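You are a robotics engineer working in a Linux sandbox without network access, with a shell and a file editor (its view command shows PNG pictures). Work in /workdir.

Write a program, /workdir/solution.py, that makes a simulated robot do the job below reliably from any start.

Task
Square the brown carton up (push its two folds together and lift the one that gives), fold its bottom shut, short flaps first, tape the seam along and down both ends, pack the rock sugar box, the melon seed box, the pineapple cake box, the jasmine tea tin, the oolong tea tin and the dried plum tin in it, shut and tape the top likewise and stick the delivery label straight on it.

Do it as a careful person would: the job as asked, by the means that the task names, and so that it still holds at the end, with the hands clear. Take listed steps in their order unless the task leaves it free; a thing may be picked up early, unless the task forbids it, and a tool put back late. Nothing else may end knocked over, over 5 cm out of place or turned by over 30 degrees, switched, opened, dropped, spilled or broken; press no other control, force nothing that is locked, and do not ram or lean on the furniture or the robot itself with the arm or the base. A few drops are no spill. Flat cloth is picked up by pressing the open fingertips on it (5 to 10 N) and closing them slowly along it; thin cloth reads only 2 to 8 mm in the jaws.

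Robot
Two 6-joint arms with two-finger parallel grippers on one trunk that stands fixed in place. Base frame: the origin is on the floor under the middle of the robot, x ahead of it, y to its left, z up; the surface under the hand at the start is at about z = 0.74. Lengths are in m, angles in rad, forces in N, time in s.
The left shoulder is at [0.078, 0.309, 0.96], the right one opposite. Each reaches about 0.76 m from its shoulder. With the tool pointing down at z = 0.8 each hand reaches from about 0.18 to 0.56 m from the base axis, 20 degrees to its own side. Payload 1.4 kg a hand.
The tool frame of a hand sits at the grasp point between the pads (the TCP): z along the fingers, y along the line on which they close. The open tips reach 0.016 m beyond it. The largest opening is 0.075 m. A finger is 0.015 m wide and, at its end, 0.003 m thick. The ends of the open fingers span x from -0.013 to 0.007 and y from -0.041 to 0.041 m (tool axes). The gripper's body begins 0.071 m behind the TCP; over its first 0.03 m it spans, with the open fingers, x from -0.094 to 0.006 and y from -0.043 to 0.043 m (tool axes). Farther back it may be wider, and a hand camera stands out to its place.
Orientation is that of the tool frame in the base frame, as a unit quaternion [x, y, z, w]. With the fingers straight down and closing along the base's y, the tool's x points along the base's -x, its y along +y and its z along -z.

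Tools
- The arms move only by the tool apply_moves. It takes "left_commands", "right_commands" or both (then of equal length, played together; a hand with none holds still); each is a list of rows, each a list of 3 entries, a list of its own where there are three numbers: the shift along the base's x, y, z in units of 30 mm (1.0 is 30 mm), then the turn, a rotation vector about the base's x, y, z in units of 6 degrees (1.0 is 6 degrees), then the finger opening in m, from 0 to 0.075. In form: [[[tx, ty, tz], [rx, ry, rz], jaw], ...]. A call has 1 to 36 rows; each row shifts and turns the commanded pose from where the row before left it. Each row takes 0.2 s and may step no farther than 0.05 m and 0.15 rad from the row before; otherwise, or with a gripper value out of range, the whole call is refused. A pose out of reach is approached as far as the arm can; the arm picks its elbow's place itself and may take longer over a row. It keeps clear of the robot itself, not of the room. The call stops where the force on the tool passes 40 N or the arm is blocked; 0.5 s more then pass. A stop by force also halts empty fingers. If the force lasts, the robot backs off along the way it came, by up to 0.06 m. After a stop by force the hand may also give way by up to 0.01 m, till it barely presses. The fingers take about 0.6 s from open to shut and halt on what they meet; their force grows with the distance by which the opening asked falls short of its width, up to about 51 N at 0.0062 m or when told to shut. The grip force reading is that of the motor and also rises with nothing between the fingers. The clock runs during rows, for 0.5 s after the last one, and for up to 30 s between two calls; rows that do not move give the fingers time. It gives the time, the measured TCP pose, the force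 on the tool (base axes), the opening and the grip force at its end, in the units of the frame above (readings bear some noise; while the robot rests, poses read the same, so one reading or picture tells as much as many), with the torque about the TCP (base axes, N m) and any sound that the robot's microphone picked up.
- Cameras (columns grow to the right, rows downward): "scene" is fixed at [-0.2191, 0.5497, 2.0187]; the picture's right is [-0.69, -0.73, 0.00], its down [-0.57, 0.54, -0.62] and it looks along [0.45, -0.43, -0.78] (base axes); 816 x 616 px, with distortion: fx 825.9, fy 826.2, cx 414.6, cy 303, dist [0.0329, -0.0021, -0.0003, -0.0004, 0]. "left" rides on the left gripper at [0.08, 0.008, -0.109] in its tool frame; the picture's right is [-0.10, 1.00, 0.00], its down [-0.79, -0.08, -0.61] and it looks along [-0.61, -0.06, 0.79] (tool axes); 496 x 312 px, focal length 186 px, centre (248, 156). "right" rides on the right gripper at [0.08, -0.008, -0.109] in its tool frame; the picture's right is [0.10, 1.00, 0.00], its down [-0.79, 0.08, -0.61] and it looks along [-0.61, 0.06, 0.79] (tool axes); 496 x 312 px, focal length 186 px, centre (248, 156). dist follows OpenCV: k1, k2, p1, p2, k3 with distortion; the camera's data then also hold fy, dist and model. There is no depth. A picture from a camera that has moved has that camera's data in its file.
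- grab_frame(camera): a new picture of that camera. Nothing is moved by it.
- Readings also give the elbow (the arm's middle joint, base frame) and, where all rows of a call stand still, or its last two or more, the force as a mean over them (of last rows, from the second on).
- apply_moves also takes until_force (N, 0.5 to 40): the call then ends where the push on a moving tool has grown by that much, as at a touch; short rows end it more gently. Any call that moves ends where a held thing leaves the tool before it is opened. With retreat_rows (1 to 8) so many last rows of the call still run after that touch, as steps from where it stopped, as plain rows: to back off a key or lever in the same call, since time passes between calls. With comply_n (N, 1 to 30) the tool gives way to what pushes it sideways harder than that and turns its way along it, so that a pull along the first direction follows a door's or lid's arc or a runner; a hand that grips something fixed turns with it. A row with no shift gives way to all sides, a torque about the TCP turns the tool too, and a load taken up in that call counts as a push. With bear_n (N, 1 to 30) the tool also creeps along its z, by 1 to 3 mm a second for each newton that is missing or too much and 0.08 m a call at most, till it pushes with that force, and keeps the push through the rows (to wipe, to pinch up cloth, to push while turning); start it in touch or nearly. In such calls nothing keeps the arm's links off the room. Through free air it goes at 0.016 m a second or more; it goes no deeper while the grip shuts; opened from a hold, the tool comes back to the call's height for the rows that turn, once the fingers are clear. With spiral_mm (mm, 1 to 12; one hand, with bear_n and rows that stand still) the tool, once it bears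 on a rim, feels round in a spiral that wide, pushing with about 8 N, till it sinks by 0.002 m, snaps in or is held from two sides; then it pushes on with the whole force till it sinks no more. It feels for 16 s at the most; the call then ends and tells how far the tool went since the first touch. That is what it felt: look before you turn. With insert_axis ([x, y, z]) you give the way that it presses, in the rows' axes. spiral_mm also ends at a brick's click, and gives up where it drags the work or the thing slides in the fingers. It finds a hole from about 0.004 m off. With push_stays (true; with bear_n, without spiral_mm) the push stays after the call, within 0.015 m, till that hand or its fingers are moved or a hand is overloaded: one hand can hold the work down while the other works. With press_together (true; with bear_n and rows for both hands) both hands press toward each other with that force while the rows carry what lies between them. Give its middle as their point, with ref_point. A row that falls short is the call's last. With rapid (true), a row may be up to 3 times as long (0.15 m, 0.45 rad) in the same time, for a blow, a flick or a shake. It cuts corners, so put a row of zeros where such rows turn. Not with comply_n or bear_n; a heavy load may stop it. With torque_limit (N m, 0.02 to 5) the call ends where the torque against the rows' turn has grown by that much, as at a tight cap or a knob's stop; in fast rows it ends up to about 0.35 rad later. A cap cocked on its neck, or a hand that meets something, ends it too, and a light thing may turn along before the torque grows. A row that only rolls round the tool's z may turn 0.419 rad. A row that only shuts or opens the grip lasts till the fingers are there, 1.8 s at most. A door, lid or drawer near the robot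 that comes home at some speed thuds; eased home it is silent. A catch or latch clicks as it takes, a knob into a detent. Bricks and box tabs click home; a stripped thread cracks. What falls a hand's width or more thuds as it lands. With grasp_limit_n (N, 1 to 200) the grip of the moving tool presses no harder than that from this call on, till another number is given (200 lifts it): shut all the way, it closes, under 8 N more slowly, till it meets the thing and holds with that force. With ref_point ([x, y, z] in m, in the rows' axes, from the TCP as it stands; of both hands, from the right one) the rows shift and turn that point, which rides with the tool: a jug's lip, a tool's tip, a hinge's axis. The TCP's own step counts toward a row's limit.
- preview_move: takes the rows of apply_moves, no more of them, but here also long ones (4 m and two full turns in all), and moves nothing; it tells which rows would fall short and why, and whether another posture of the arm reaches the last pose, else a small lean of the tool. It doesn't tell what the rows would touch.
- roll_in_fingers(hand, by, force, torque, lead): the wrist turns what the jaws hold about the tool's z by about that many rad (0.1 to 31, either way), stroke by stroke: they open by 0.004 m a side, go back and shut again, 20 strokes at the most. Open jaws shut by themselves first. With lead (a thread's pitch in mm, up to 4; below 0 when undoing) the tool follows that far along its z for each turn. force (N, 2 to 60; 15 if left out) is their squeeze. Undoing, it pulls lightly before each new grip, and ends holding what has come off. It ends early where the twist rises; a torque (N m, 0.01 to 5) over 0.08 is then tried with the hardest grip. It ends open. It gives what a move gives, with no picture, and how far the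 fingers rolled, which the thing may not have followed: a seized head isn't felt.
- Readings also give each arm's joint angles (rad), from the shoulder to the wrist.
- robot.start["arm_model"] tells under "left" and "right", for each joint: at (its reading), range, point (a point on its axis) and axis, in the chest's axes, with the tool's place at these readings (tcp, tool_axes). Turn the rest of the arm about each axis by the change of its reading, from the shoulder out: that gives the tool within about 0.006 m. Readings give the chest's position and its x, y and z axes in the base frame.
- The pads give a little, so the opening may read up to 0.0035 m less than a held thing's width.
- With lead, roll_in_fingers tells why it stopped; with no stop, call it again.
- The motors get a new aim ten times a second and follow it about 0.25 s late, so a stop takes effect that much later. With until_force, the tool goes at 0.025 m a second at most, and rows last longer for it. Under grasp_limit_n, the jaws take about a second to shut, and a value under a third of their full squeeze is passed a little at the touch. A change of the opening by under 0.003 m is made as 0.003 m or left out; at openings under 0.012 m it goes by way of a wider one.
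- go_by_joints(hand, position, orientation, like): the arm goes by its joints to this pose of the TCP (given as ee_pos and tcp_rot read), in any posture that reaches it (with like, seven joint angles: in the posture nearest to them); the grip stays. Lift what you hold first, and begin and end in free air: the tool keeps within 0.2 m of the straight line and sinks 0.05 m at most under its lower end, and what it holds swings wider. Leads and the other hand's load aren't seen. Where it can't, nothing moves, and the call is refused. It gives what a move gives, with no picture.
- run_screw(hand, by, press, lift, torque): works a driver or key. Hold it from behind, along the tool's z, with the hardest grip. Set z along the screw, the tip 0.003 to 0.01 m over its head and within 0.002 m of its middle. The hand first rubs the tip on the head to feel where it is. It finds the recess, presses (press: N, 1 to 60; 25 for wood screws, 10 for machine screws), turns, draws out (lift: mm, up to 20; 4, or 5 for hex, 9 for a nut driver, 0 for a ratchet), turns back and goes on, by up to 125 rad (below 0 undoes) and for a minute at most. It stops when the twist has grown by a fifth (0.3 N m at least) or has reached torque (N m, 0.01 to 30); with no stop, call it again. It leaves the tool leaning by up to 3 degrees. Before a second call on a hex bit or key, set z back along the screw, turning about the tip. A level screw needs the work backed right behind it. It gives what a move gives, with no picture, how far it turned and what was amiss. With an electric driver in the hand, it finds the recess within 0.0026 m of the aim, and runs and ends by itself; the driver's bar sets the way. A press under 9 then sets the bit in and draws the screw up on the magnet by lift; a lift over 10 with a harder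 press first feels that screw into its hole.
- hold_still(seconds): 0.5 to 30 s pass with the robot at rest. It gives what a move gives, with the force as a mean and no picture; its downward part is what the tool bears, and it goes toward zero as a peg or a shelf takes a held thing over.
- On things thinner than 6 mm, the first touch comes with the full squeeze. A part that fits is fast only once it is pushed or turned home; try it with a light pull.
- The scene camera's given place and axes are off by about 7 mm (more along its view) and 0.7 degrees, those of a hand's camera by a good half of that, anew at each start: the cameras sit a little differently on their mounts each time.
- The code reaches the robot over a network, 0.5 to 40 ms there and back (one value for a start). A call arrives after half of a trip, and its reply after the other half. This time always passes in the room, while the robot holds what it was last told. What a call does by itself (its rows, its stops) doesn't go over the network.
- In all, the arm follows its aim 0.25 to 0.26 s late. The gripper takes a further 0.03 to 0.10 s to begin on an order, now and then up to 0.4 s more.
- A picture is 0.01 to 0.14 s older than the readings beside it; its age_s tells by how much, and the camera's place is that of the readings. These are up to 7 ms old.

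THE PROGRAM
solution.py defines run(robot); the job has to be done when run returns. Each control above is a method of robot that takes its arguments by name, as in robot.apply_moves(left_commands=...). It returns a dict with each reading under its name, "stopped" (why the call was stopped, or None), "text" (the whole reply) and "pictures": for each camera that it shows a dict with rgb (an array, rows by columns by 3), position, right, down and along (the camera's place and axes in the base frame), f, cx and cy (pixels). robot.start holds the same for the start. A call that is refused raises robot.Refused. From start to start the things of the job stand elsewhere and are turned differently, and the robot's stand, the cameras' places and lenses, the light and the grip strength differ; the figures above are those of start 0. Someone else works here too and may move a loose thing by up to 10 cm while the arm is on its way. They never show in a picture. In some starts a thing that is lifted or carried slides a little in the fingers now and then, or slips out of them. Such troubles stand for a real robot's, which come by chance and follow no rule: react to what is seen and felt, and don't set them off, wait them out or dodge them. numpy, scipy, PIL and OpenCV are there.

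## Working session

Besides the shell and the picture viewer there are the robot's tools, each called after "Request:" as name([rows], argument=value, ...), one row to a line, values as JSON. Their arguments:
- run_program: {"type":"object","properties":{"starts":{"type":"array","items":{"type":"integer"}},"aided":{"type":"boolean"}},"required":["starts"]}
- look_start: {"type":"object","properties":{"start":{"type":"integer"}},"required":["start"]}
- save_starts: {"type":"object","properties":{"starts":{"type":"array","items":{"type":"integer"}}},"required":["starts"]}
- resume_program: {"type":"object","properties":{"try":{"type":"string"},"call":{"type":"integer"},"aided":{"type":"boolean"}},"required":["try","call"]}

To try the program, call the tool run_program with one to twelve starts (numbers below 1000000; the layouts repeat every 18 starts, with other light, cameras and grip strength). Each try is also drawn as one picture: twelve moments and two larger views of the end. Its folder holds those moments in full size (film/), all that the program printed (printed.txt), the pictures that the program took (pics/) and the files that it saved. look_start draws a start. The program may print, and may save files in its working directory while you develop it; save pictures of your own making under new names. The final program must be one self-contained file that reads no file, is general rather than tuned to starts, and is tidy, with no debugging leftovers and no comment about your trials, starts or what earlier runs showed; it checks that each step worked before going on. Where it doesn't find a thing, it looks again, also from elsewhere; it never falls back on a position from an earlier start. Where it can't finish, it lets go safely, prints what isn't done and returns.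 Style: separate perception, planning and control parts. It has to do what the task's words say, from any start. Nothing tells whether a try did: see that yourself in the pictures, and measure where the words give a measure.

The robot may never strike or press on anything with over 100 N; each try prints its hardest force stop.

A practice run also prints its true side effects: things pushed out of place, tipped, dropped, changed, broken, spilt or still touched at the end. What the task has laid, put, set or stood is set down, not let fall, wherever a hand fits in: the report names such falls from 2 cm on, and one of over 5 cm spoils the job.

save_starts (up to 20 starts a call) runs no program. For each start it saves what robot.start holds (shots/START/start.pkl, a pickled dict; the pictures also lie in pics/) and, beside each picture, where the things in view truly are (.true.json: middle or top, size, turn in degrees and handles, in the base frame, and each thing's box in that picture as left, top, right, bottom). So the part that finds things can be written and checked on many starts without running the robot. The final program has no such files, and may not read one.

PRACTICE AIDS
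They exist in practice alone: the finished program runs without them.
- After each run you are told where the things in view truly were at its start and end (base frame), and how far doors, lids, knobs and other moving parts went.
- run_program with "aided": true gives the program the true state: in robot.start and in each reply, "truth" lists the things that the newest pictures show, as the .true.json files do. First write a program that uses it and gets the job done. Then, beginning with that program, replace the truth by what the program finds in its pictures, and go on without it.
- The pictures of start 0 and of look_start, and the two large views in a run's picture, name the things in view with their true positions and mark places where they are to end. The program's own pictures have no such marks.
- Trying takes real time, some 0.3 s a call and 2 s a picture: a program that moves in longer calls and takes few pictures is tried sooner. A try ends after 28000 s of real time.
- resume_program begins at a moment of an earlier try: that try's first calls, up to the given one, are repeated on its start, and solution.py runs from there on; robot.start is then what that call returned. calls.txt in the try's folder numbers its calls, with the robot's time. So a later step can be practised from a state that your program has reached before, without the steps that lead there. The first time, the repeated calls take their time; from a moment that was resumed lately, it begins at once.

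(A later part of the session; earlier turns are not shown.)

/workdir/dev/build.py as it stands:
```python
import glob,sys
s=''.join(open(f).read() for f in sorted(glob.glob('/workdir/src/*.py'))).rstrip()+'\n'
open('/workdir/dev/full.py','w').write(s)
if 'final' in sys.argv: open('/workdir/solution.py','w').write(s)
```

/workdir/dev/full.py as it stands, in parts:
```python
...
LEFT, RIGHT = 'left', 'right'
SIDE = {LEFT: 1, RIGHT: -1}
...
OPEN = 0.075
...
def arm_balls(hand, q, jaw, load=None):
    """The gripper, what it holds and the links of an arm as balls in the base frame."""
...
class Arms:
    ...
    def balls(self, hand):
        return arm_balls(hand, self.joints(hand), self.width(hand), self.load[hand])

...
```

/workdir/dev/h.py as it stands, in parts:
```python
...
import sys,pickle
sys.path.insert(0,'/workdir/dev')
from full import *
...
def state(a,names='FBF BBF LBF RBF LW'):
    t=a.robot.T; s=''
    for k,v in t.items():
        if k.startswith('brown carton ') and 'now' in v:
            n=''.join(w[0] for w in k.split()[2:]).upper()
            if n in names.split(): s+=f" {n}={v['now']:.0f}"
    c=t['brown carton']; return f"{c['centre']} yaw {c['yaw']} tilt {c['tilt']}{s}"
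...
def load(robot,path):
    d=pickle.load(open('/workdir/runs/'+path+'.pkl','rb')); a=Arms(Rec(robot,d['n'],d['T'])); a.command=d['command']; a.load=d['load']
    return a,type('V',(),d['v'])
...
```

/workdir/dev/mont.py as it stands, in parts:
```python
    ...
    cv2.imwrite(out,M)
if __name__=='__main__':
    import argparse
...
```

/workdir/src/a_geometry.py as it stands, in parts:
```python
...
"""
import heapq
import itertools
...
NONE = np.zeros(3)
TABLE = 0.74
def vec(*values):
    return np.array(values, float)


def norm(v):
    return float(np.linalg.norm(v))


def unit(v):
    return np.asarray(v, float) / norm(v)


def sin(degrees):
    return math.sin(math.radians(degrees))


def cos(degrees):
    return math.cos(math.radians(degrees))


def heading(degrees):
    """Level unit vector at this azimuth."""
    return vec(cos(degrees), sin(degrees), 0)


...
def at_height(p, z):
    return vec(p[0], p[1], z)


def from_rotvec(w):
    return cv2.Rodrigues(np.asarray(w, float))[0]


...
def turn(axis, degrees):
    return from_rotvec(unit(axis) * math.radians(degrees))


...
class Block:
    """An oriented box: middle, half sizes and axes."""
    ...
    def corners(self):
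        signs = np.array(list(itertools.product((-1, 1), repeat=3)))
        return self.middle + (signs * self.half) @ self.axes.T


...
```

View /workdir/v/a.png

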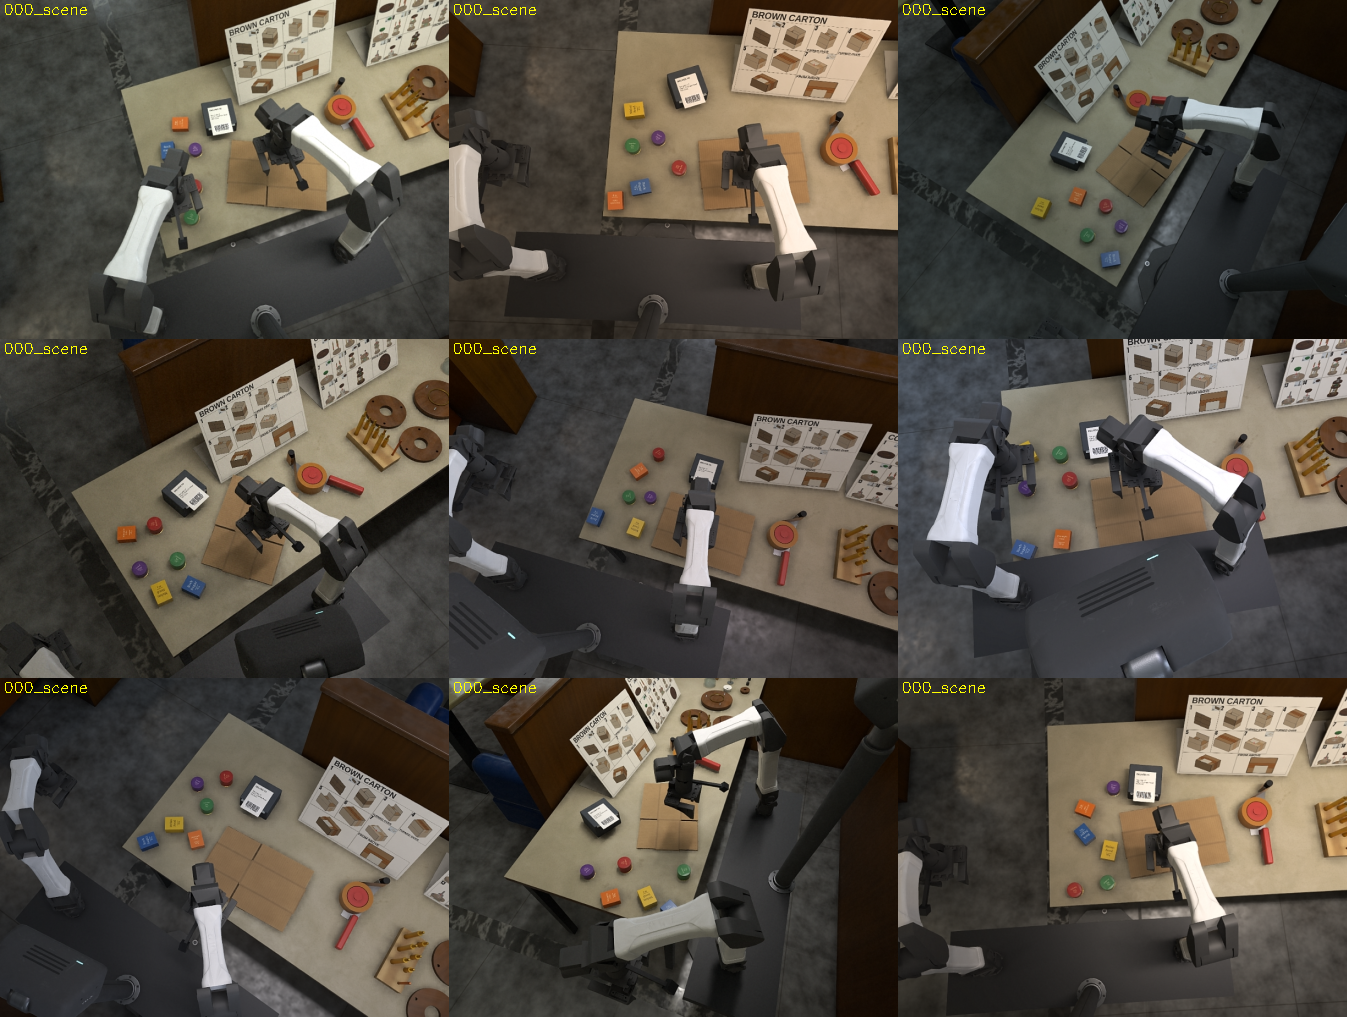

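```bash
cd /workdir; cat > src/c_things.py <<'E'
# ======================================================================================
# Models: the things
# ======================================================================================

class Prism:
    """A convex prism about the origin, from its outline (anticlockwise) and its height along z."""

    def __init__(self, outline, height):
        n = len(outline)
        self.corners = np.array([[*p, z] for z in (-height / 2, height / 2) for p in outline])
        along = np.roll(outline, -1, axis=0) - np.asarray(outline)
        self.normals = np.array([unit(vec(d[1], -d[0], 0)) for d in along] + [-Z, Z])
        self.offsets = (self.corners @ self.normals.T).max(axis=0)
        # each edge: its two corners and its two faces
        self.edges = np.array([edge for i in range(n) for edge in (
            (i, (i + 1) % n, i, n), (n + i, n + (i + 1) % n, i, n + 1), (i, n + i, i, (i - 1) % n))])


@functools.cache
def cuboid(x, y, z):
    return Prism([(-x / 2, -y / 2), (x / 2, -y / 2), (x / 2, y / 2), (-x / 2, y / 2)], z)


@functools.cache
def cylinder(diameter, height):
    return Prism([0.503 * diameter * heading(a)[:2] for a in range(0, 360, 15)], height)


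@dataclass
class Solid:
    """A prism in its place. One without a colour is not looked for, it only hides others."""
    shape: Prism
    middle: np.ndarray
    axes: np.ndarray
    colour: str = None

    def block(self):
        return Block(self.middle, self.shape.corners.max(axis=0), self.axes)

    def moved(self, R, p):
        return replace(self, middle=p + R @ self.middle, axes=R @ self.axes)

    def reach_of_rays(self, origin, directions):
        """How far each ray goes before it enters; infinite where it misses."""
        normals = self.shape.normals @ self.axes.T
        rate = directions @ normals.T
        crossing = (self.shape.offsets - normals @ (origin - self.middle)) / np.where(rate == 0, 1e-12, rate)
        enter = np.where(rate < 0, crossing, -np.inf).max(axis=1)
        leave = np.where(rate >= 0, crossing, np.inf).min(axis=1)
        return np.where((enter < leave) & (enter > 0), enter, np.inf)


def blocks_of(things):
    return [solid.block() for thing in things for solid in thing.solids()]


@dataclass
class Good:
    """One of the goods: place is under its middle, and its first size lies along yaw."""
    name: str
    colour: str
    size: tuple
    is_round: bool
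    place: np.ndarray = None
    yaw: float = 0.0

    def middle(self):
        return self.place + self.size[2] / 2 * Z

    def solids(self):
        shape = cylinder(*self.size[1:]) if self.is_round else cuboid(*self.size)
        return [Solid(shape, self.middle(), turn(Z, self.yaw), self.colour)]


GOODS = [Good('rock sugar box', 'blue', (0.048, 0.066, 0.036), False),
         Good('melon seed box', 'yellow', (0.05, 0.068, 0.038), False),
         Good('pineapple cake box', 'orange', (0.05, 0.062, 0.03), False),
         Good('jasmine tea tin', 'green', (0.052, 0.052, 0.04), True),
         Good('oolong tea tin', 'red', (0.052, 0.052, 0.04), True),
         Good('dried plum tin', 'purple', (0.05, 0.05, 0.034), True)]

HALF_LENGTH, HALF_WIDTH = 0.1115, 0.0763    # from the middle of the carton to the middles of its walls
BOARD, FLAP = 0.0035, 0.075
LONG_HINGE, SHORT_HINGE = 0.051, 0.047      # from the middle of the walls' height
NEAR, FAR = 'near', 'far'
SHORT_FLAPS, LONG_FLAPS = (LEFT, RIGHT), (NEAR, FAR)


@dataclass
class Carton:
    """The carton, with its length along yaw (to the robot's right) and place under its middle.

    The flaps are those of the end that is worked on: it is up, or toward the robot where the carton
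    lies. The other end is taped shut or has its flaps straight. Shear is 90 where it is square.
    """
    place: np.ndarray
    yaw: float
    lying: bool = False
    taped: bool = False
    shear: float = 90.0
    flaps: dict = field(default_factory=lambda: dict.fromkeys(SHORT_FLAPS + LONG_FLAPS, 0.0))

    @property
    def along(self):
        return heading(self.yaw)

    @property
    def across(self):
        return heading(self.yaw + 90)

    def point(self, along=0.0, across=0.0, up=0.0):
        return self.place + along * self.along + across * self.across + up * Z

    def axes(self):
        """Its length, its width and the way to the end that is worked on."""
        return np.column_stack([self.along, Z, -self.across] if self.lying else [self.along, self.across, Z])

    def middle(self):
        if self.lying:
            return self.point(up=HALF_WIDTH * sin(self.shear) + BOARD / 2)
        return self.point(up=LONG_HINGE + (BOARD / 2 if self.taped else FLAP))

    def top(self):
        """The middle of the seam once the upper flaps are shut."""
        return self.middle() + (LONG_HINGE + BOARD / 2) * Z

    def wall(self, side):
        """The middle of a wall, the way along it and the way inward."""
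        length, width, end = self.axes().T
        slant = cos(self.shear) * length + sin(self.shear) * width
        offset, way = {NEAR: (-HALF_WIDTH * slant, length), FAR: (HALF_WIDTH * slant, -length),
                       LEFT: (-HALF_LENGTH * length, -slant), RIGHT: (HALF_LENGTH * length, slant)}[side]
        return self.middle() + offset, way, np.cross(end, way)

    def hinge(self, side):
        """The middle of a flap's crease, the way along it and the way inward."""
        middle, way, inward = self.wall(side)
        return middle + (LONG_HINGE if side in LONG_FLAPS else SHORT_HINGE) * self.axes()[:, 2], way, inward

    def with_flaps(self, **angles):
        return replace(self, flaps={**self.flaps, **angles})

    def solids(self):
        end, solids = self.axes()[:, 2], []
        for side, angle in self.flaps.items():
            middle, way, inward = self.wall(side)
            half, hinge = (HALF_LENGTH, LONG_HINGE) if side in LONG_FLAPS else (HALF_WIDTH, SHORT_HINGE)
            solids.append(Solid(cuboid(2 * half + BOARD, 2 * hinge, BOARD), middle,
                                np.column_stack([way, end, -inward]), 'brown'))
            for sign, fold in ((1, angle), (-1, 90 * self.taped)):
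                out = sign * cos(fold) * end + sin(fold) * inward
                solids.append(Solid(cuboid(2 * half - BOARD, FLAP, BOARD), middle + sign * hinge * end + FLAP / 2 * out,
                                    np.column_stack([way, out, np.cross(way, out)]), 'brown'))
        return solids


@dataclass
class FlatCarton:
    """The carton as it comes, with its two outer folds along yaw from its middle."""
    place: np.ndarray
    yaw: float
    size = (2 * (HALF_LENGTH + HALF_WIDTH), 2 * (LONG_HINGE + FLAP), 0.009)

    def fold(self, side):
        return self.place - SIDE[side] * self.size[0] / 2 * heading(self.yaw)

    def solids(self):
        return [Solid(cuboid(*self.size), self.place + self.size[2] / 2 * Z, turn(Z, self.yaw), 'brown')]


LABEL_SIZE = (0.114, 0.076, 0.0004)


@dataclass
class Label:
    """The label on its feeder; yaw points from its free end to the feeder."""
    place: np.ndarray
    yaw: float

    def solids(self):
        R = turn(Z, self.yaw)
        return [Solid(cuboid(*LABEL_SIZE), self.place, R, 'white')]


E
cat > src/d_vision.py <<'E'
# ======================================================================================
# Perception: pictures
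# ======================================================================================

# Colours as (log red / green, log green / blue), once the table has been given its own colour.
COLOURS = {'table': (0.07, 0.19), 'brown': (0.23, 0.36), 'tape': (0.38, 0.62), 'white': (0.0, 0.02),
           'blue': (-0.42, -0.4), 'yellow': (0.21, 1.25), 'orange': (0.65, 0.75), 'green': (-0.52, 0.48),
           'red': (0.95, 0.18), 'purple': (0.35, -0.54)}
ALIKE = {'brown': ('brown', 'tape')}


def chroma(rgb):
    logs = np.log(np.maximum(rgb, 0) + 0.015)
    return np.stack([logs[..., 0] - logs[..., 1], logs[..., 1] - logs[..., 2]], axis=-1)


def likeness(rgb, colour):
    """How surely (0 to 1) each pixel has the named colour; the table has a brightness of about 0.5."""
    c, light = chroma(rgb), rgb.max(axis=-1)
    distance = {name: np.linalg.norm(c - value, axis=-1) for name, value in COLOURS.items()}
    own = ALIKE.get(colour, (colour,))
    mine = np.min([distance[name] for name in own], axis=0)
    rival = np.min([d for name, d in distance.items() if name not in own], axis=0)
    darkest = {'white': 0.6, 'table': 0.2}.get(colour, 0.06)
    return np.clip(0.5 + (rival - mine) / 0.12, 0, 1) * np.clip(0.5 + 4 * (light / darkest - 1), 0, 1)


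@dataclass
class View:
    """A colour-balanced picture with its camera; hidden marks the pixels that the robot may cover."""
    rgb: np.ndarray
    position: np.ndarray
    axes: np.ndarray
    focal: np.ndarray
    centre: np.ndarray
    lens: np.ndarray
    hidden: np.ndarray = None

    @classmethod
    def of(cls, picture):
        return cls(picture['rgb'].astype(np.float32) / 255, vec(*picture['position']),
                   np.column_stack([picture['right'], picture['down'], picture['along']]),
                   vec(picture['f'], picture.get('fy', picture['f'])), vec(picture['cx'], picture['cy']) - 0.5,
                   vec(*picture.get('dist', [0] * 5)), np.zeros(picture['rgb'].shape[:2], np.uint8))

    def depth(self, points):
        return (points - self.position) @ self.axes[:, 2]

    def project(self, points):
        local = (np.atleast_2d(points) - self.position) @ self.axes
        x, y = (local[:, :2] / np.maximum(local[:, 2:], 1e-3)).T
        if self.lens.any():
            k1, k2, p1, p2, k3 = self.lens
            r = np.minimum(x * x + y * y, 1.0)
            gain = 1 + r * (k1 + r * (k2 + r * k3))
            x, y = x * gain + 2 * p1 * x * y + p2 * (r + 2 * x * x), y * gain + p1 * (r + 2 * y * y) + 2 * p2 * x * y
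        return np.column_stack([x, y]) * self.focal + self.centre

    def rays(self, pixels):
        flat = (np.atleast_2d(pixels) - self.centre) / self.focal
        if self.lens.any():
            flat = cv2.undistortPoints(flat[:, None], np.eye(3), self.lens)[:, 0]
        rays = np.column_stack([flat, np.ones(len(flat))]) @ self.axes.T
        return rays / np.linalg.norm(rays, axis=1, keepdims=True)

    def on_level(self, pixels, z):
        rays = self.rays(pixels)
        return self.position + rays * (z - self.position[2]) / np.minimum(rays[:, 2:], -1e-3)

    def is_open(self, pixels):
        """Whether pixels lie in the picture and clear of the robot."""
        height, width = self.hidden.shape
        column, row = np.moveaxis(np.rint(np.clip(pixels, -1, 9999)).astype(int), -1, 0)
        inside = (column > 0) & (column < width - 1) & (row > 0) & (row < height - 1)
        return inside & (self.hidden[row * inside, column * inside] == 0)

    def shows(self, points):
        return (self.depth(points) > 0.03) & self.is_open(self.project(points))

    def sample(self, pixels):
        """Colours at an array (rows, columns, 2) of pixel places."""
        return cv2.remap(self.rgb, pixels.astype(np.float32), None, cv2.INTER_LINEAR, borderMode=cv2.BORDER_REPLICATE)

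    def hide(self, corners, border):
        hull = cv2.convexHull(np.clip(self.project(corners), -3000, 3000).astype(np.int32))
        cv2.fillConvexPoly(self.hidden, hull, 1)
        cv2.polylines(self.hidden, [hull], True, 1, 2 * border)

    def hide_balls(self, balls):
        for ball, pixel, depth in zip(balls, self.project(balls[:, :3]), self.depth(balls[:, :3])):
            if depth > ball[3] and np.abs(pixel).max() < 1500:
                radius = self.focal[0] * (ball[3] + 0.012) * (norm(ball[:3] - self.position) / depth) / depth
                cv2.circle(self.hidden, np.rint(pixel).astype(int).tolist(), int(radius), 1, -1)


def table_gains(view):
    """Factors for red, green and blue that give the table its standard colour, or None if too little shows."""
    spots = np.array([[x, y, TABLE] for x in np.arange(0.3, 0.72, 0.008) for y in np.arange(-0.6, 0.15, 0.008)])
    spots = spots[view.shows(spots)]
    if len(spots) < 400:
        return None
    rgb = view.sample(view.project(spots)[None])[0]
    c = chroma(rgb)
    near = (np.linalg.norm(c - COLOURS['table'], axis=1) < 0.2) & (rgb[:, 1] > 0.55 * np.percentile(rgb[:, 1], 70))
    if near.sum() < 250:
        return None
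    usual = np.median(c[near], axis=0)
    for _ in range(5):
        usual = c[near & (np.linalg.norm(c - usual, axis=1) <= max(0.07, np.linalg.norm(c[near] - usual, axis=1).min()))].mean(axis=0)
    red, blue = COLOURS['table'] - usual
    green = np.median(rgb[near & (np.linalg.norm(c - usual, axis=1) < 0.1), 1])
    return (0.47 / green * np.exp(vec(red, 0, -blue))).astype(np.float32)


# ======================================================================================
# Perception: fitting outlines
# ======================================================================================

class Outline:
    """Points on the outlines of some solids as a view shows them, with the picture's edges near each."""

    def __init__(self, view, solids, reach):
        owner, local, tangent = self._points(view, solids)
        self.owner, self.local = owner, local
        points = self.points(solids)
        rays = points - view.position
        distance = np.linalg.norm(rays, axis=1)
        keep = view.shows(points) & (points[:, 2] > TABLE - 0.004)
        for i, solid in enumerate(solids):
            keep &= (owner == i) | (solid.reach_of_rays(view.position, rays / distance[:, None]) > distance - 0.004)
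        self.owner, self.local, points, tangent = owner[keep], local[keep], points[keep], tangent[keep]
        self.pixels = view.project(points)
        self.offsets, self.weights, self.normals = np.zeros((0, 4)), np.zeros((0, 4)), np.zeros((0, 2))
        if len(points):
            along = view.project(points + 1e-4 * tangent) - self.pixels
            self.normals = np.column_stack([along[:, 1], -along[:, 0]]) / np.linalg.norm(along, axis=1, keepdims=True)
            middles = np.array([solid.middle for solid in solids])[self.owner]
            inward = view.project(points + 1e-3 * (middles - points)) - self.pixels
            self.normals *= -np.sign((inward * self.normals).sum(axis=1, keepdims=True))
            self._find_edges(view, solids, reach)

    @staticmethod
    def _points(view, solids):
        owner, local, tangent = [0], [NONE + 99], [X]
        for i, solid in enumerate(solids):
            shape, eye = solid.shape, (view.position - solid.middle) @ solid.axes
            facing = shape.normals @ eye > shape.offsets
            rim = shape.edges[facing[shape.edges[:, 2]] != facing[shape.edges[:, 3]]] if solid.colour else []
            for a, b, _, _ in rim:
                a, b = shape.corners[a], shape.corners[b]
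                count = int(view.focal[0] * norm(np.cross(a - eye, b - eye)) / norm((a + b) / 2 - eye) ** 2 / 5 + 0.7)
                count = min(count, 40) if norm(b - a) > 1.2 * BOARD else 0
                owner += [i] * count
                local += [a + (b - a) * (k + 0.5) / count for k in range(count)]
                tangent += [solid.axes @ (b - a) / norm(b - a)] * count
        return np.array(owner), np.array(local), np.array(tangent)

    def points(self, solids):
        axes = np.array([solid.axes for solid in solids])[self.owner]
        return np.array([solid.middle for solid in solids])[self.owner] + np.einsum('nij,nj->ni', axes, self.local)

    def _behind(self, view, solids):
        """For each point: whether its own colour lies beyond it, and whether that is the same flat face."""
        rays = view.rays(self.pixels + 3 * self.normals)
        reaches = np.array([solid.reach_of_rays(view.position, rays) for solid in solids])
        beyond, hit = reaches.argmin(axis=0), np.isfinite(reaches.min(axis=0))
        colours = np.array([str(solid.colour) for solid in solids])
        faces, middles = np.array([s.axes[:, 2] for s in solids]), np.array([s.middle for s in solids])
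        alike = hit & (colours[beyond] == colours[self.owner])
        level = (np.abs((faces[beyond] * faces[self.owner]).sum(axis=1)) > 0.95) & (
            np.abs(((middles[beyond] - middles[self.owner]) * faces[self.owner]).sum(axis=1)) < 0.008)
        return colours[self.owner], alike, alike & level

    def _find_edges(self, view, solids, reach):
        """Keep, for each point, the four likeliest edges along its normal."""
        colours, inner, flush = self._behind(view, solids)
        steps = np.arange(-reach - 4, reach + 5)
        line = self.pixels[:, None] + steps[:, None] * self.normals[:, None]
        side = self.normals[:, None, ::-1] * vec(1.3, -1.3)
        rgb = sum(view.sample(line + k * side) for k in (-1, 0, 1)) / 3
        own = np.zeros(rgb.shape[:2])
        for colour in set(colours):
            own[colours == colour] = likeness(rgb[colours == colour], colour)
        step = np.linalg.norm(rgb[:, 2:] - rgb[:, :-2], axis=-1) / ((rgb[:, 2:] + rgb[:, :-2]).mean(axis=-1) / 2 + 0.1)
        before, at, after = step[:, 2:-4], step[:, 3:-3], step[:, 4:-2]
        inside, outside = (own[:, :-8] + own[:, 1:-7] + own[:, 2:-6]) / 3, (own[:, 7:-1] + own[:, 8:]) / 2
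        clear = view.is_open(line)
        weight = (np.clip(at / 0.12 - 0.25, 0, 1) * ((at >= before) & (at > after)) * clear[:, 2:-6] * clear[:, 6:-2]
                  * np.clip(1.5 * inside, 0, 1) * np.where(inner[:, None], 0.6 * outside, 1 - 0.9 * outside))
        offset = steps[4:-4] + 0.5 * (before - after) / np.minimum(before - 2 * at + after, -1e-6)
        best = np.argsort(-weight * (1 - 0.3 * np.abs(steps[4:-4]) / reach), axis=1)[:, :4]
        self.offsets = np.clip(np.take_along_axis(offset, best, 1), -reach - 1, reach + 1)[~flush]
        self.weights = np.take_along_axis(weight, best, 1)[~flush]
        self.owner, self.local, self.pixels, self.normals, self.inner = (
            a[~flush] for a in (self.owner, self.local, self.pixels, self.normals, inner))

    def shifts(self, view, solids):
        """How far each point has moved along its normal, in pixels, with the view and solids changed."""
        return ((view.project(self.points(solids)) - self.pixels) * self.normals).sum(axis=1)


@dataclass
class Fit:
    values: np.ndarray
    spread: np.ndarray      # how far off each value may still be
    found: float            # how many outline points lie on an edge of the picture
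    points: int

    @property
    def share(self):
        return self.found / max(self.points, 12)


def fit_outlines(scene, guess, spread, reaches=(16, 6, 3), tries=300):
    """The values near guess for which scene(values), a list of (view, solids), best fits its pictures."""
    guess, spread = np.asarray(guess, float), np.asarray(spread, float)
    size, chance = len(guess), np.random.default_rng(0)
    at, fit = np.zeros(size), Fit(guess, spread, 0, 0)
    for reach in reaches:
        outlines = [Outline(view, solids, reach) for view, solids in scene(guess + at * spread)]
        offsets, weights = (np.vstack([getattr(o, name) for o in outlines]) for name in ('offsets', 'weights'))
        if len(offsets) < 6:
            break
        slopes = np.column_stack([np.concatenate([o.shifts(*seen) for o, seen in zip(outlines, scene(
            guess + (at + 0.01 * nudge) * spread))]) for nudge in np.eye(size)]) / 0.01

        def support(step, width):
            return weights * np.exp(-0.5 * ((offsets - (step @ slopes.T)[..., None]) / width) ** 2)

        def worth(step, width):
            return 0.5 * support(step, width).max(axis=-1).sum(axis=-1) - 0.5 * ((at + step) ** 2).sum(axis=-1)

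        def climb(step, width):
            while True:
                for _ in range(4):
                    pull = support(step, width)
                    pull /= (pull.sum(axis=1, keepdims=True) + 0.15) * (2 * width ** 2)
                    normal = (slopes.T * pull.sum(axis=1)) @ slopes + np.eye(size)
                    step = np.linalg.solve(normal, slopes.T @ (pull * offsets).sum(axis=1) - at)
                if width <= 1:
                    return step, normal
                width = max(1.0, 0.6 * width)

        starts = [(np.zeros(size), reach / 2), (np.zeros(size), 1.5)]
        if tries and reach > 4:
            steps = chance.normal(0, 1, (tries, size))
            steps /= np.maximum(1, np.sqrt(((steps @ slopes.T) ** 2).mean(axis=1, keepdims=True)) / (0.7 * reach))
            starts += [(step, reach / 5) for step in steps[np.argsort(-worth(steps, reach / 5))[:4]]]
        step, normal = max((climb(*start) for start in starts), key=lambda result: worth(result[0], 1.2))
        at = at + step
        fit = Fit(guess + at * spread, spread * np.sqrt(np.diag(np.linalg.inv(normal))),
                  float(support(step, 1.2).max(axis=1).sum()), len(offsets))
    return fit


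E
sed -i 's/^import heapq/import functools\nimport heapq/' src/a_geometry.py; python3 dev/build.py
cat > dev/viz.py <<'E'
from h import *
def draw(view,solids,scale=2,flip=None,reach=3):
    im=np.clip(view.rgb[:,:,::-1]*255,0,255).astype(np.uint8); im[view.hidden>0]//=2
    im=cv2.resize(im,None,fx=scale,fy=scale,interpolation=cv2.INTER_CUBIC)
    if solids:
        o=Outline(view,solids,reach)
        for p,w,of in zip(o.pixels,o.weights,o.offsets):
            s=(w*np.exp(-0.5*(of/1.2)**2)).max()
            cv2.circle(im,tuple(int(round(v)) for v in (p+0.5)*scale-0.5),1,(0,255,0) if s>0.4 else (0,0,255),-1)
    if view.rgb.shape[0]==312 and flip is not False: im=im[::-1,::-1].copy()
    return im
def sheet(ims,cols,name='a'):
    H=max(i.shape[0] for i in ims); W=max(i.shape[1] for i in ims)
    M=np.zeros((H*((len(ims)+cols-1)//cols),W*cols,3),np.uint8)
    for k,i in enumerate(ims): M[k//cols*H:k//cols*H+i.shape[0],k%cols*W:k%cols*W+i.shape[1]]=i
    cv2.imwrite(f'/workdir/v/{name}.png',M)
def true_things(T):
    out=[]
    for g in GOODS:
        if g.name in T: out.append(replace(g,place=at_height(T[g.name]['centre'],TABLE),yaw=T[g.name]['yaw']))
    c=T['brown carton']; out.append(FlatCarton(at_height(vec(*c['centre'])+HALF_WIDTH*heading(c['yaw']),TABLE),c['yaw']))
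    if 'delivery label' in T: out.append(Label(vec(*T['delivery label']['centre']),T['delivery label']['yaw']+90))
    return out
def hide_own(view,p,R,jaw):
    for s in (1,-1):
        c=np.array([[x,s*(jaw/2+y),z] for x,y,z in ((-0.013,0,0.016),(0.007,0,0.016),(-0.013,0.003,0.016),(0.007,0.003,0.016),(0.007,0,-0.07),(0.007,0.025,-0.07),(0.007,0.025,-0.05),(-0.065,0,-0.035),(-0.065,0.02,-0.05))])
        view.hide(p+c@R.T,5)
    view.hide(p+Block(vec(-0.044,0,-0.078),vec(0.051,max(0.045,jaw/2+0.025),0.024),np.eye(3)).corners()@R.T,5)
E
cat > dev/cal.py <<'E'
import sys,time; sys.path.insert(0,'/workdir/dev')
from viz import *
def prep(path):
    D=pickle.load(open(path,'rb')); T={}
    for o in D:
        for t in o['truth']: T[t['name']]=t
        v=o['view']=View.of(o['pic'])
        for h in SIDE:
            if h==o['cam']: hide_own(v,*o['pose'][h],OPEN)
            else: v.hide_balls(arm_balls(h,o['q'][h],OPEN))
    for cam in ('scene',LEFT,RIGHT):
        g=[x for x in (table_gains(o['view']) for o in D if o['cam']==cam) if x is not None]
        for o in D:
            if o['cam']==cam: o['view'].rgb*=np.median(g,0)
    return D,true_things(T)
if __name__=='__main__':
  for s in map(int,sys.argv[1:]):
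    D,th=prep(f'/workdir/runs/051_start{s}/cal.pkl'); solids=[x for t in th for x in t.solids()]; ims=[]; out=[]
    for o in D:
        v=o['view']; p,R=o['pose'][o['cam']] if o['cam']!='scene' else (v.position,v.axes)
        def sc(x):
            E=from_rotvec(x[3:]); return [(replace(v,position=p+x[:3]+E@(v.position-p),axes=E@v.axes),solids)]
        t0=time.time(); f=fit_outlines(sc,np.zeros(6),[0.01]*3+[0.05 if o['cam']!='scene' else 0.015]*3,(30,10,4,3),1000); x=f.values
        out.append(dict(cam=o['cam'],q=o['q'].get(o['cam']),pose=(p,R),x=x,sp=f.spread,share=f.share,n=f.points))
        if o['cam']!='scene': ims.append(draw(*sc(x)[0],1))
        if s==0 and len(out)%2: print(o['cam'][0],f.points,round(f.share,2),'d',(x[:3]*1e3).round(),'tool',np.degrees(R.T@x[3:]).round(1),'+-',(f.spread[:3].max()*1e3).round(1),np.degrees(f.spread[3:].max()).round(1),round(time.time()-t0,2))
    pickle.dump(out,open(f'/tmp/cal{s}.pkl','wb'))
    if s==0: sheet(ims[::6],3)
E
python3 dev/cal.py 3 8 0
```

```text
s 240 0.76 d [ 0. 15. 10.] tool [ 0.1  0.2 -0.1] +- 5.5 0.2 0.08
l 149 0.82 d [-4.  7. -6.] tool [-1.   0.9 -2.3] +- 1.6 0.3 0.07
l 175 0.9 d [-5. -0.  3.] tool [-0.8  0.2 -3.3] +- 2.7 0.5 0.08
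l 177 0.85 d [-3.  7. -0.] tool [-0.6  1.2 -3.3] +- 1.8 0.4 0.08
l 185 0.84 d [-6.  1.  2.] tool [-1.   0.1 -3.2] +- 1.2 0.3 0.08
l 189 0.69 d [-3.  1.  1.] tool [-0.7 -0.3 -3.4] +- 0.7 0.2 0.09
l 200 0.82 d [ 2.  7. -1.] tool [ 0.5  0.9 -3.4] +- 0.9 0.2 0.09
l 160 0.82 d [-3.  4.  1.] tool [-0.9  0.6 -3.6] +- 0.8 0.3 0.08
l 140 0.77 d [-10.  -1.  -2.] tool [-1.9 -0.7 -2.5] +- 1.2 0.3 0.08
l 178 0.74 d [-5.  4. -3.] tool [-1.2  0.5 -2.9] +- 1.0 0.3 0.08
l 182 0.75 d [-4.  2.  0.] tool [-1.   0.4 -3.3] +- 1.9 0.4 0.08
l 183 0.85 d [-4.  7. -1.] tool [-0.4  0.8 -3.2] +- 1.3 0.2 0.08
l 184 0.74 d [-2.  7.  0.] tool [ 0.4  1.  -2.6] +- 1.4 0.3 0.08
l 182 0.75 d [-6.  5. -5.] tool [-0.7 -0.  -2.2] +- 1.4 0.3 0.08
r 162 0.66 d [-1.  4.  1.] tool [ 3.2 -0.8  0.9] +- 2.1 0.4 0.08
r 174 0.69 d [5. 3. 5.] tool [ 2.1 -0.2 -0.7] +- 2.4 0.4 0.08
r 161 0.7 d [-3.  3.  5.] tool [ 2.2  0.5 -0.4] +- 2.3 0.4 0.08
r 157 0.72 d [0. 8. 6.] tool [-0.4  3.4 -1.3] +- 2.4 0.4 0.08
r 126 0.74 d [ 4. -2.  6.] tool [ 0.6 -1.7 -0.7] +- 2.1 0.3 0.07
r 155 0.7 d [ 2. -2. -1.] tool [-0.2 -2.8  0.3] +- 1.7 0.3 0.08
r 113 0.69 d [ 1.  3. -0.] tool [-0.3  1.7 -0.4] +- 1.4 0.4 0.07
r 192 0.72 d [ 3. -2. -3.] tool [-0.1 -2.6 -0.7] +- 1.4 0.3 0.08
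r 173 0.67 d [-1.  6.  1.] tool [ 2.8  1.6 -0.7] +- 1.1 0.3 0.08
r 170 0.62 d [-8.  2. 12.] tool [2.7 2.6 1.4] +- 1.5 0.3 0.08
r 187 0.72 d [ 6. -3.  3.] tool [-0.1 -2.1 -0.7] +- 0.9 0.3 0.08
r 180 0.68 d [ 2. 10.  9.] tool [ 0.9  4.1 -0.7] +- 1.9 0.3 0.08
r 143 0.66 d [-4.  6.  4.] tool [ 0.1  2.7 -1.4] +- 2.7 0.6 0.07
```

View /workdir/v/a.png

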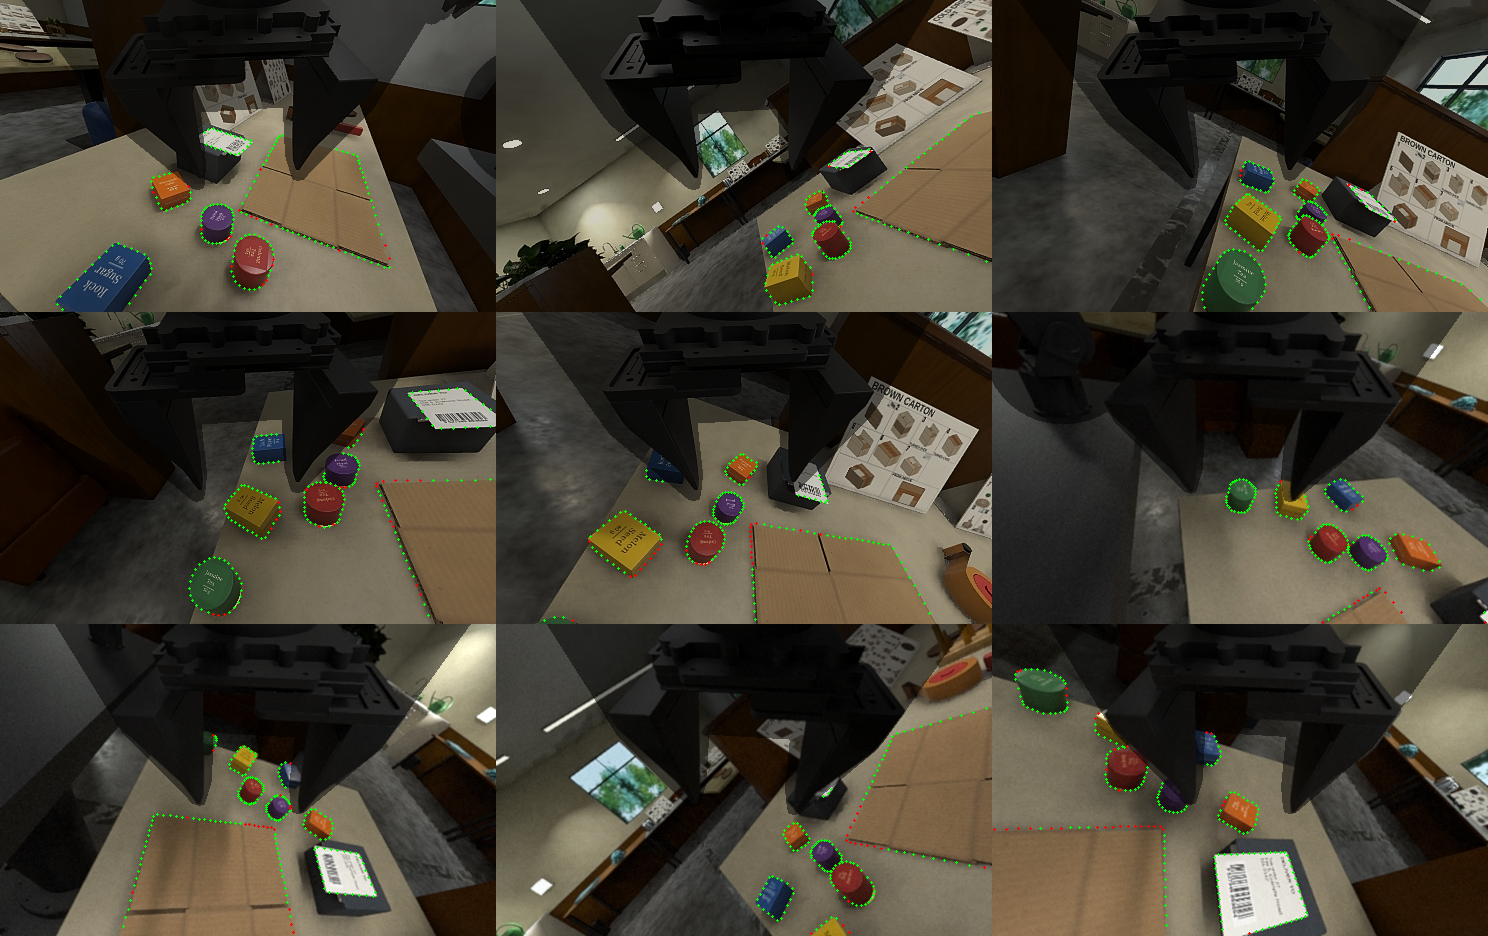

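```bash
cd /workdir; wc -l src/*.py dev/*.py
```

```text
   106 src/a_geometry.py
   139 src/b_arm.py
   184 src/c_things.py
   255 src/d_vision.py
   120 src/e_travel.py
   153 src/g_control.py
     4 dev/build.py
    28 dev/cal.py
   955 dev/full.py
    38 dev/h.py
    23 dev/k0.py
    11 dev/k1.py
    21 dev/lay.py
   215 dev/lib.py
    18 dev/mont.py
    19 dev/t1.py
    21 dev/t2.py
    14 dev/t3.py
    17 dev/t4.py
    21 dev/t5.py
     9 dev/t6.py
    15 dev/t7.py
    28 dev/viz.py
  2414 total
```

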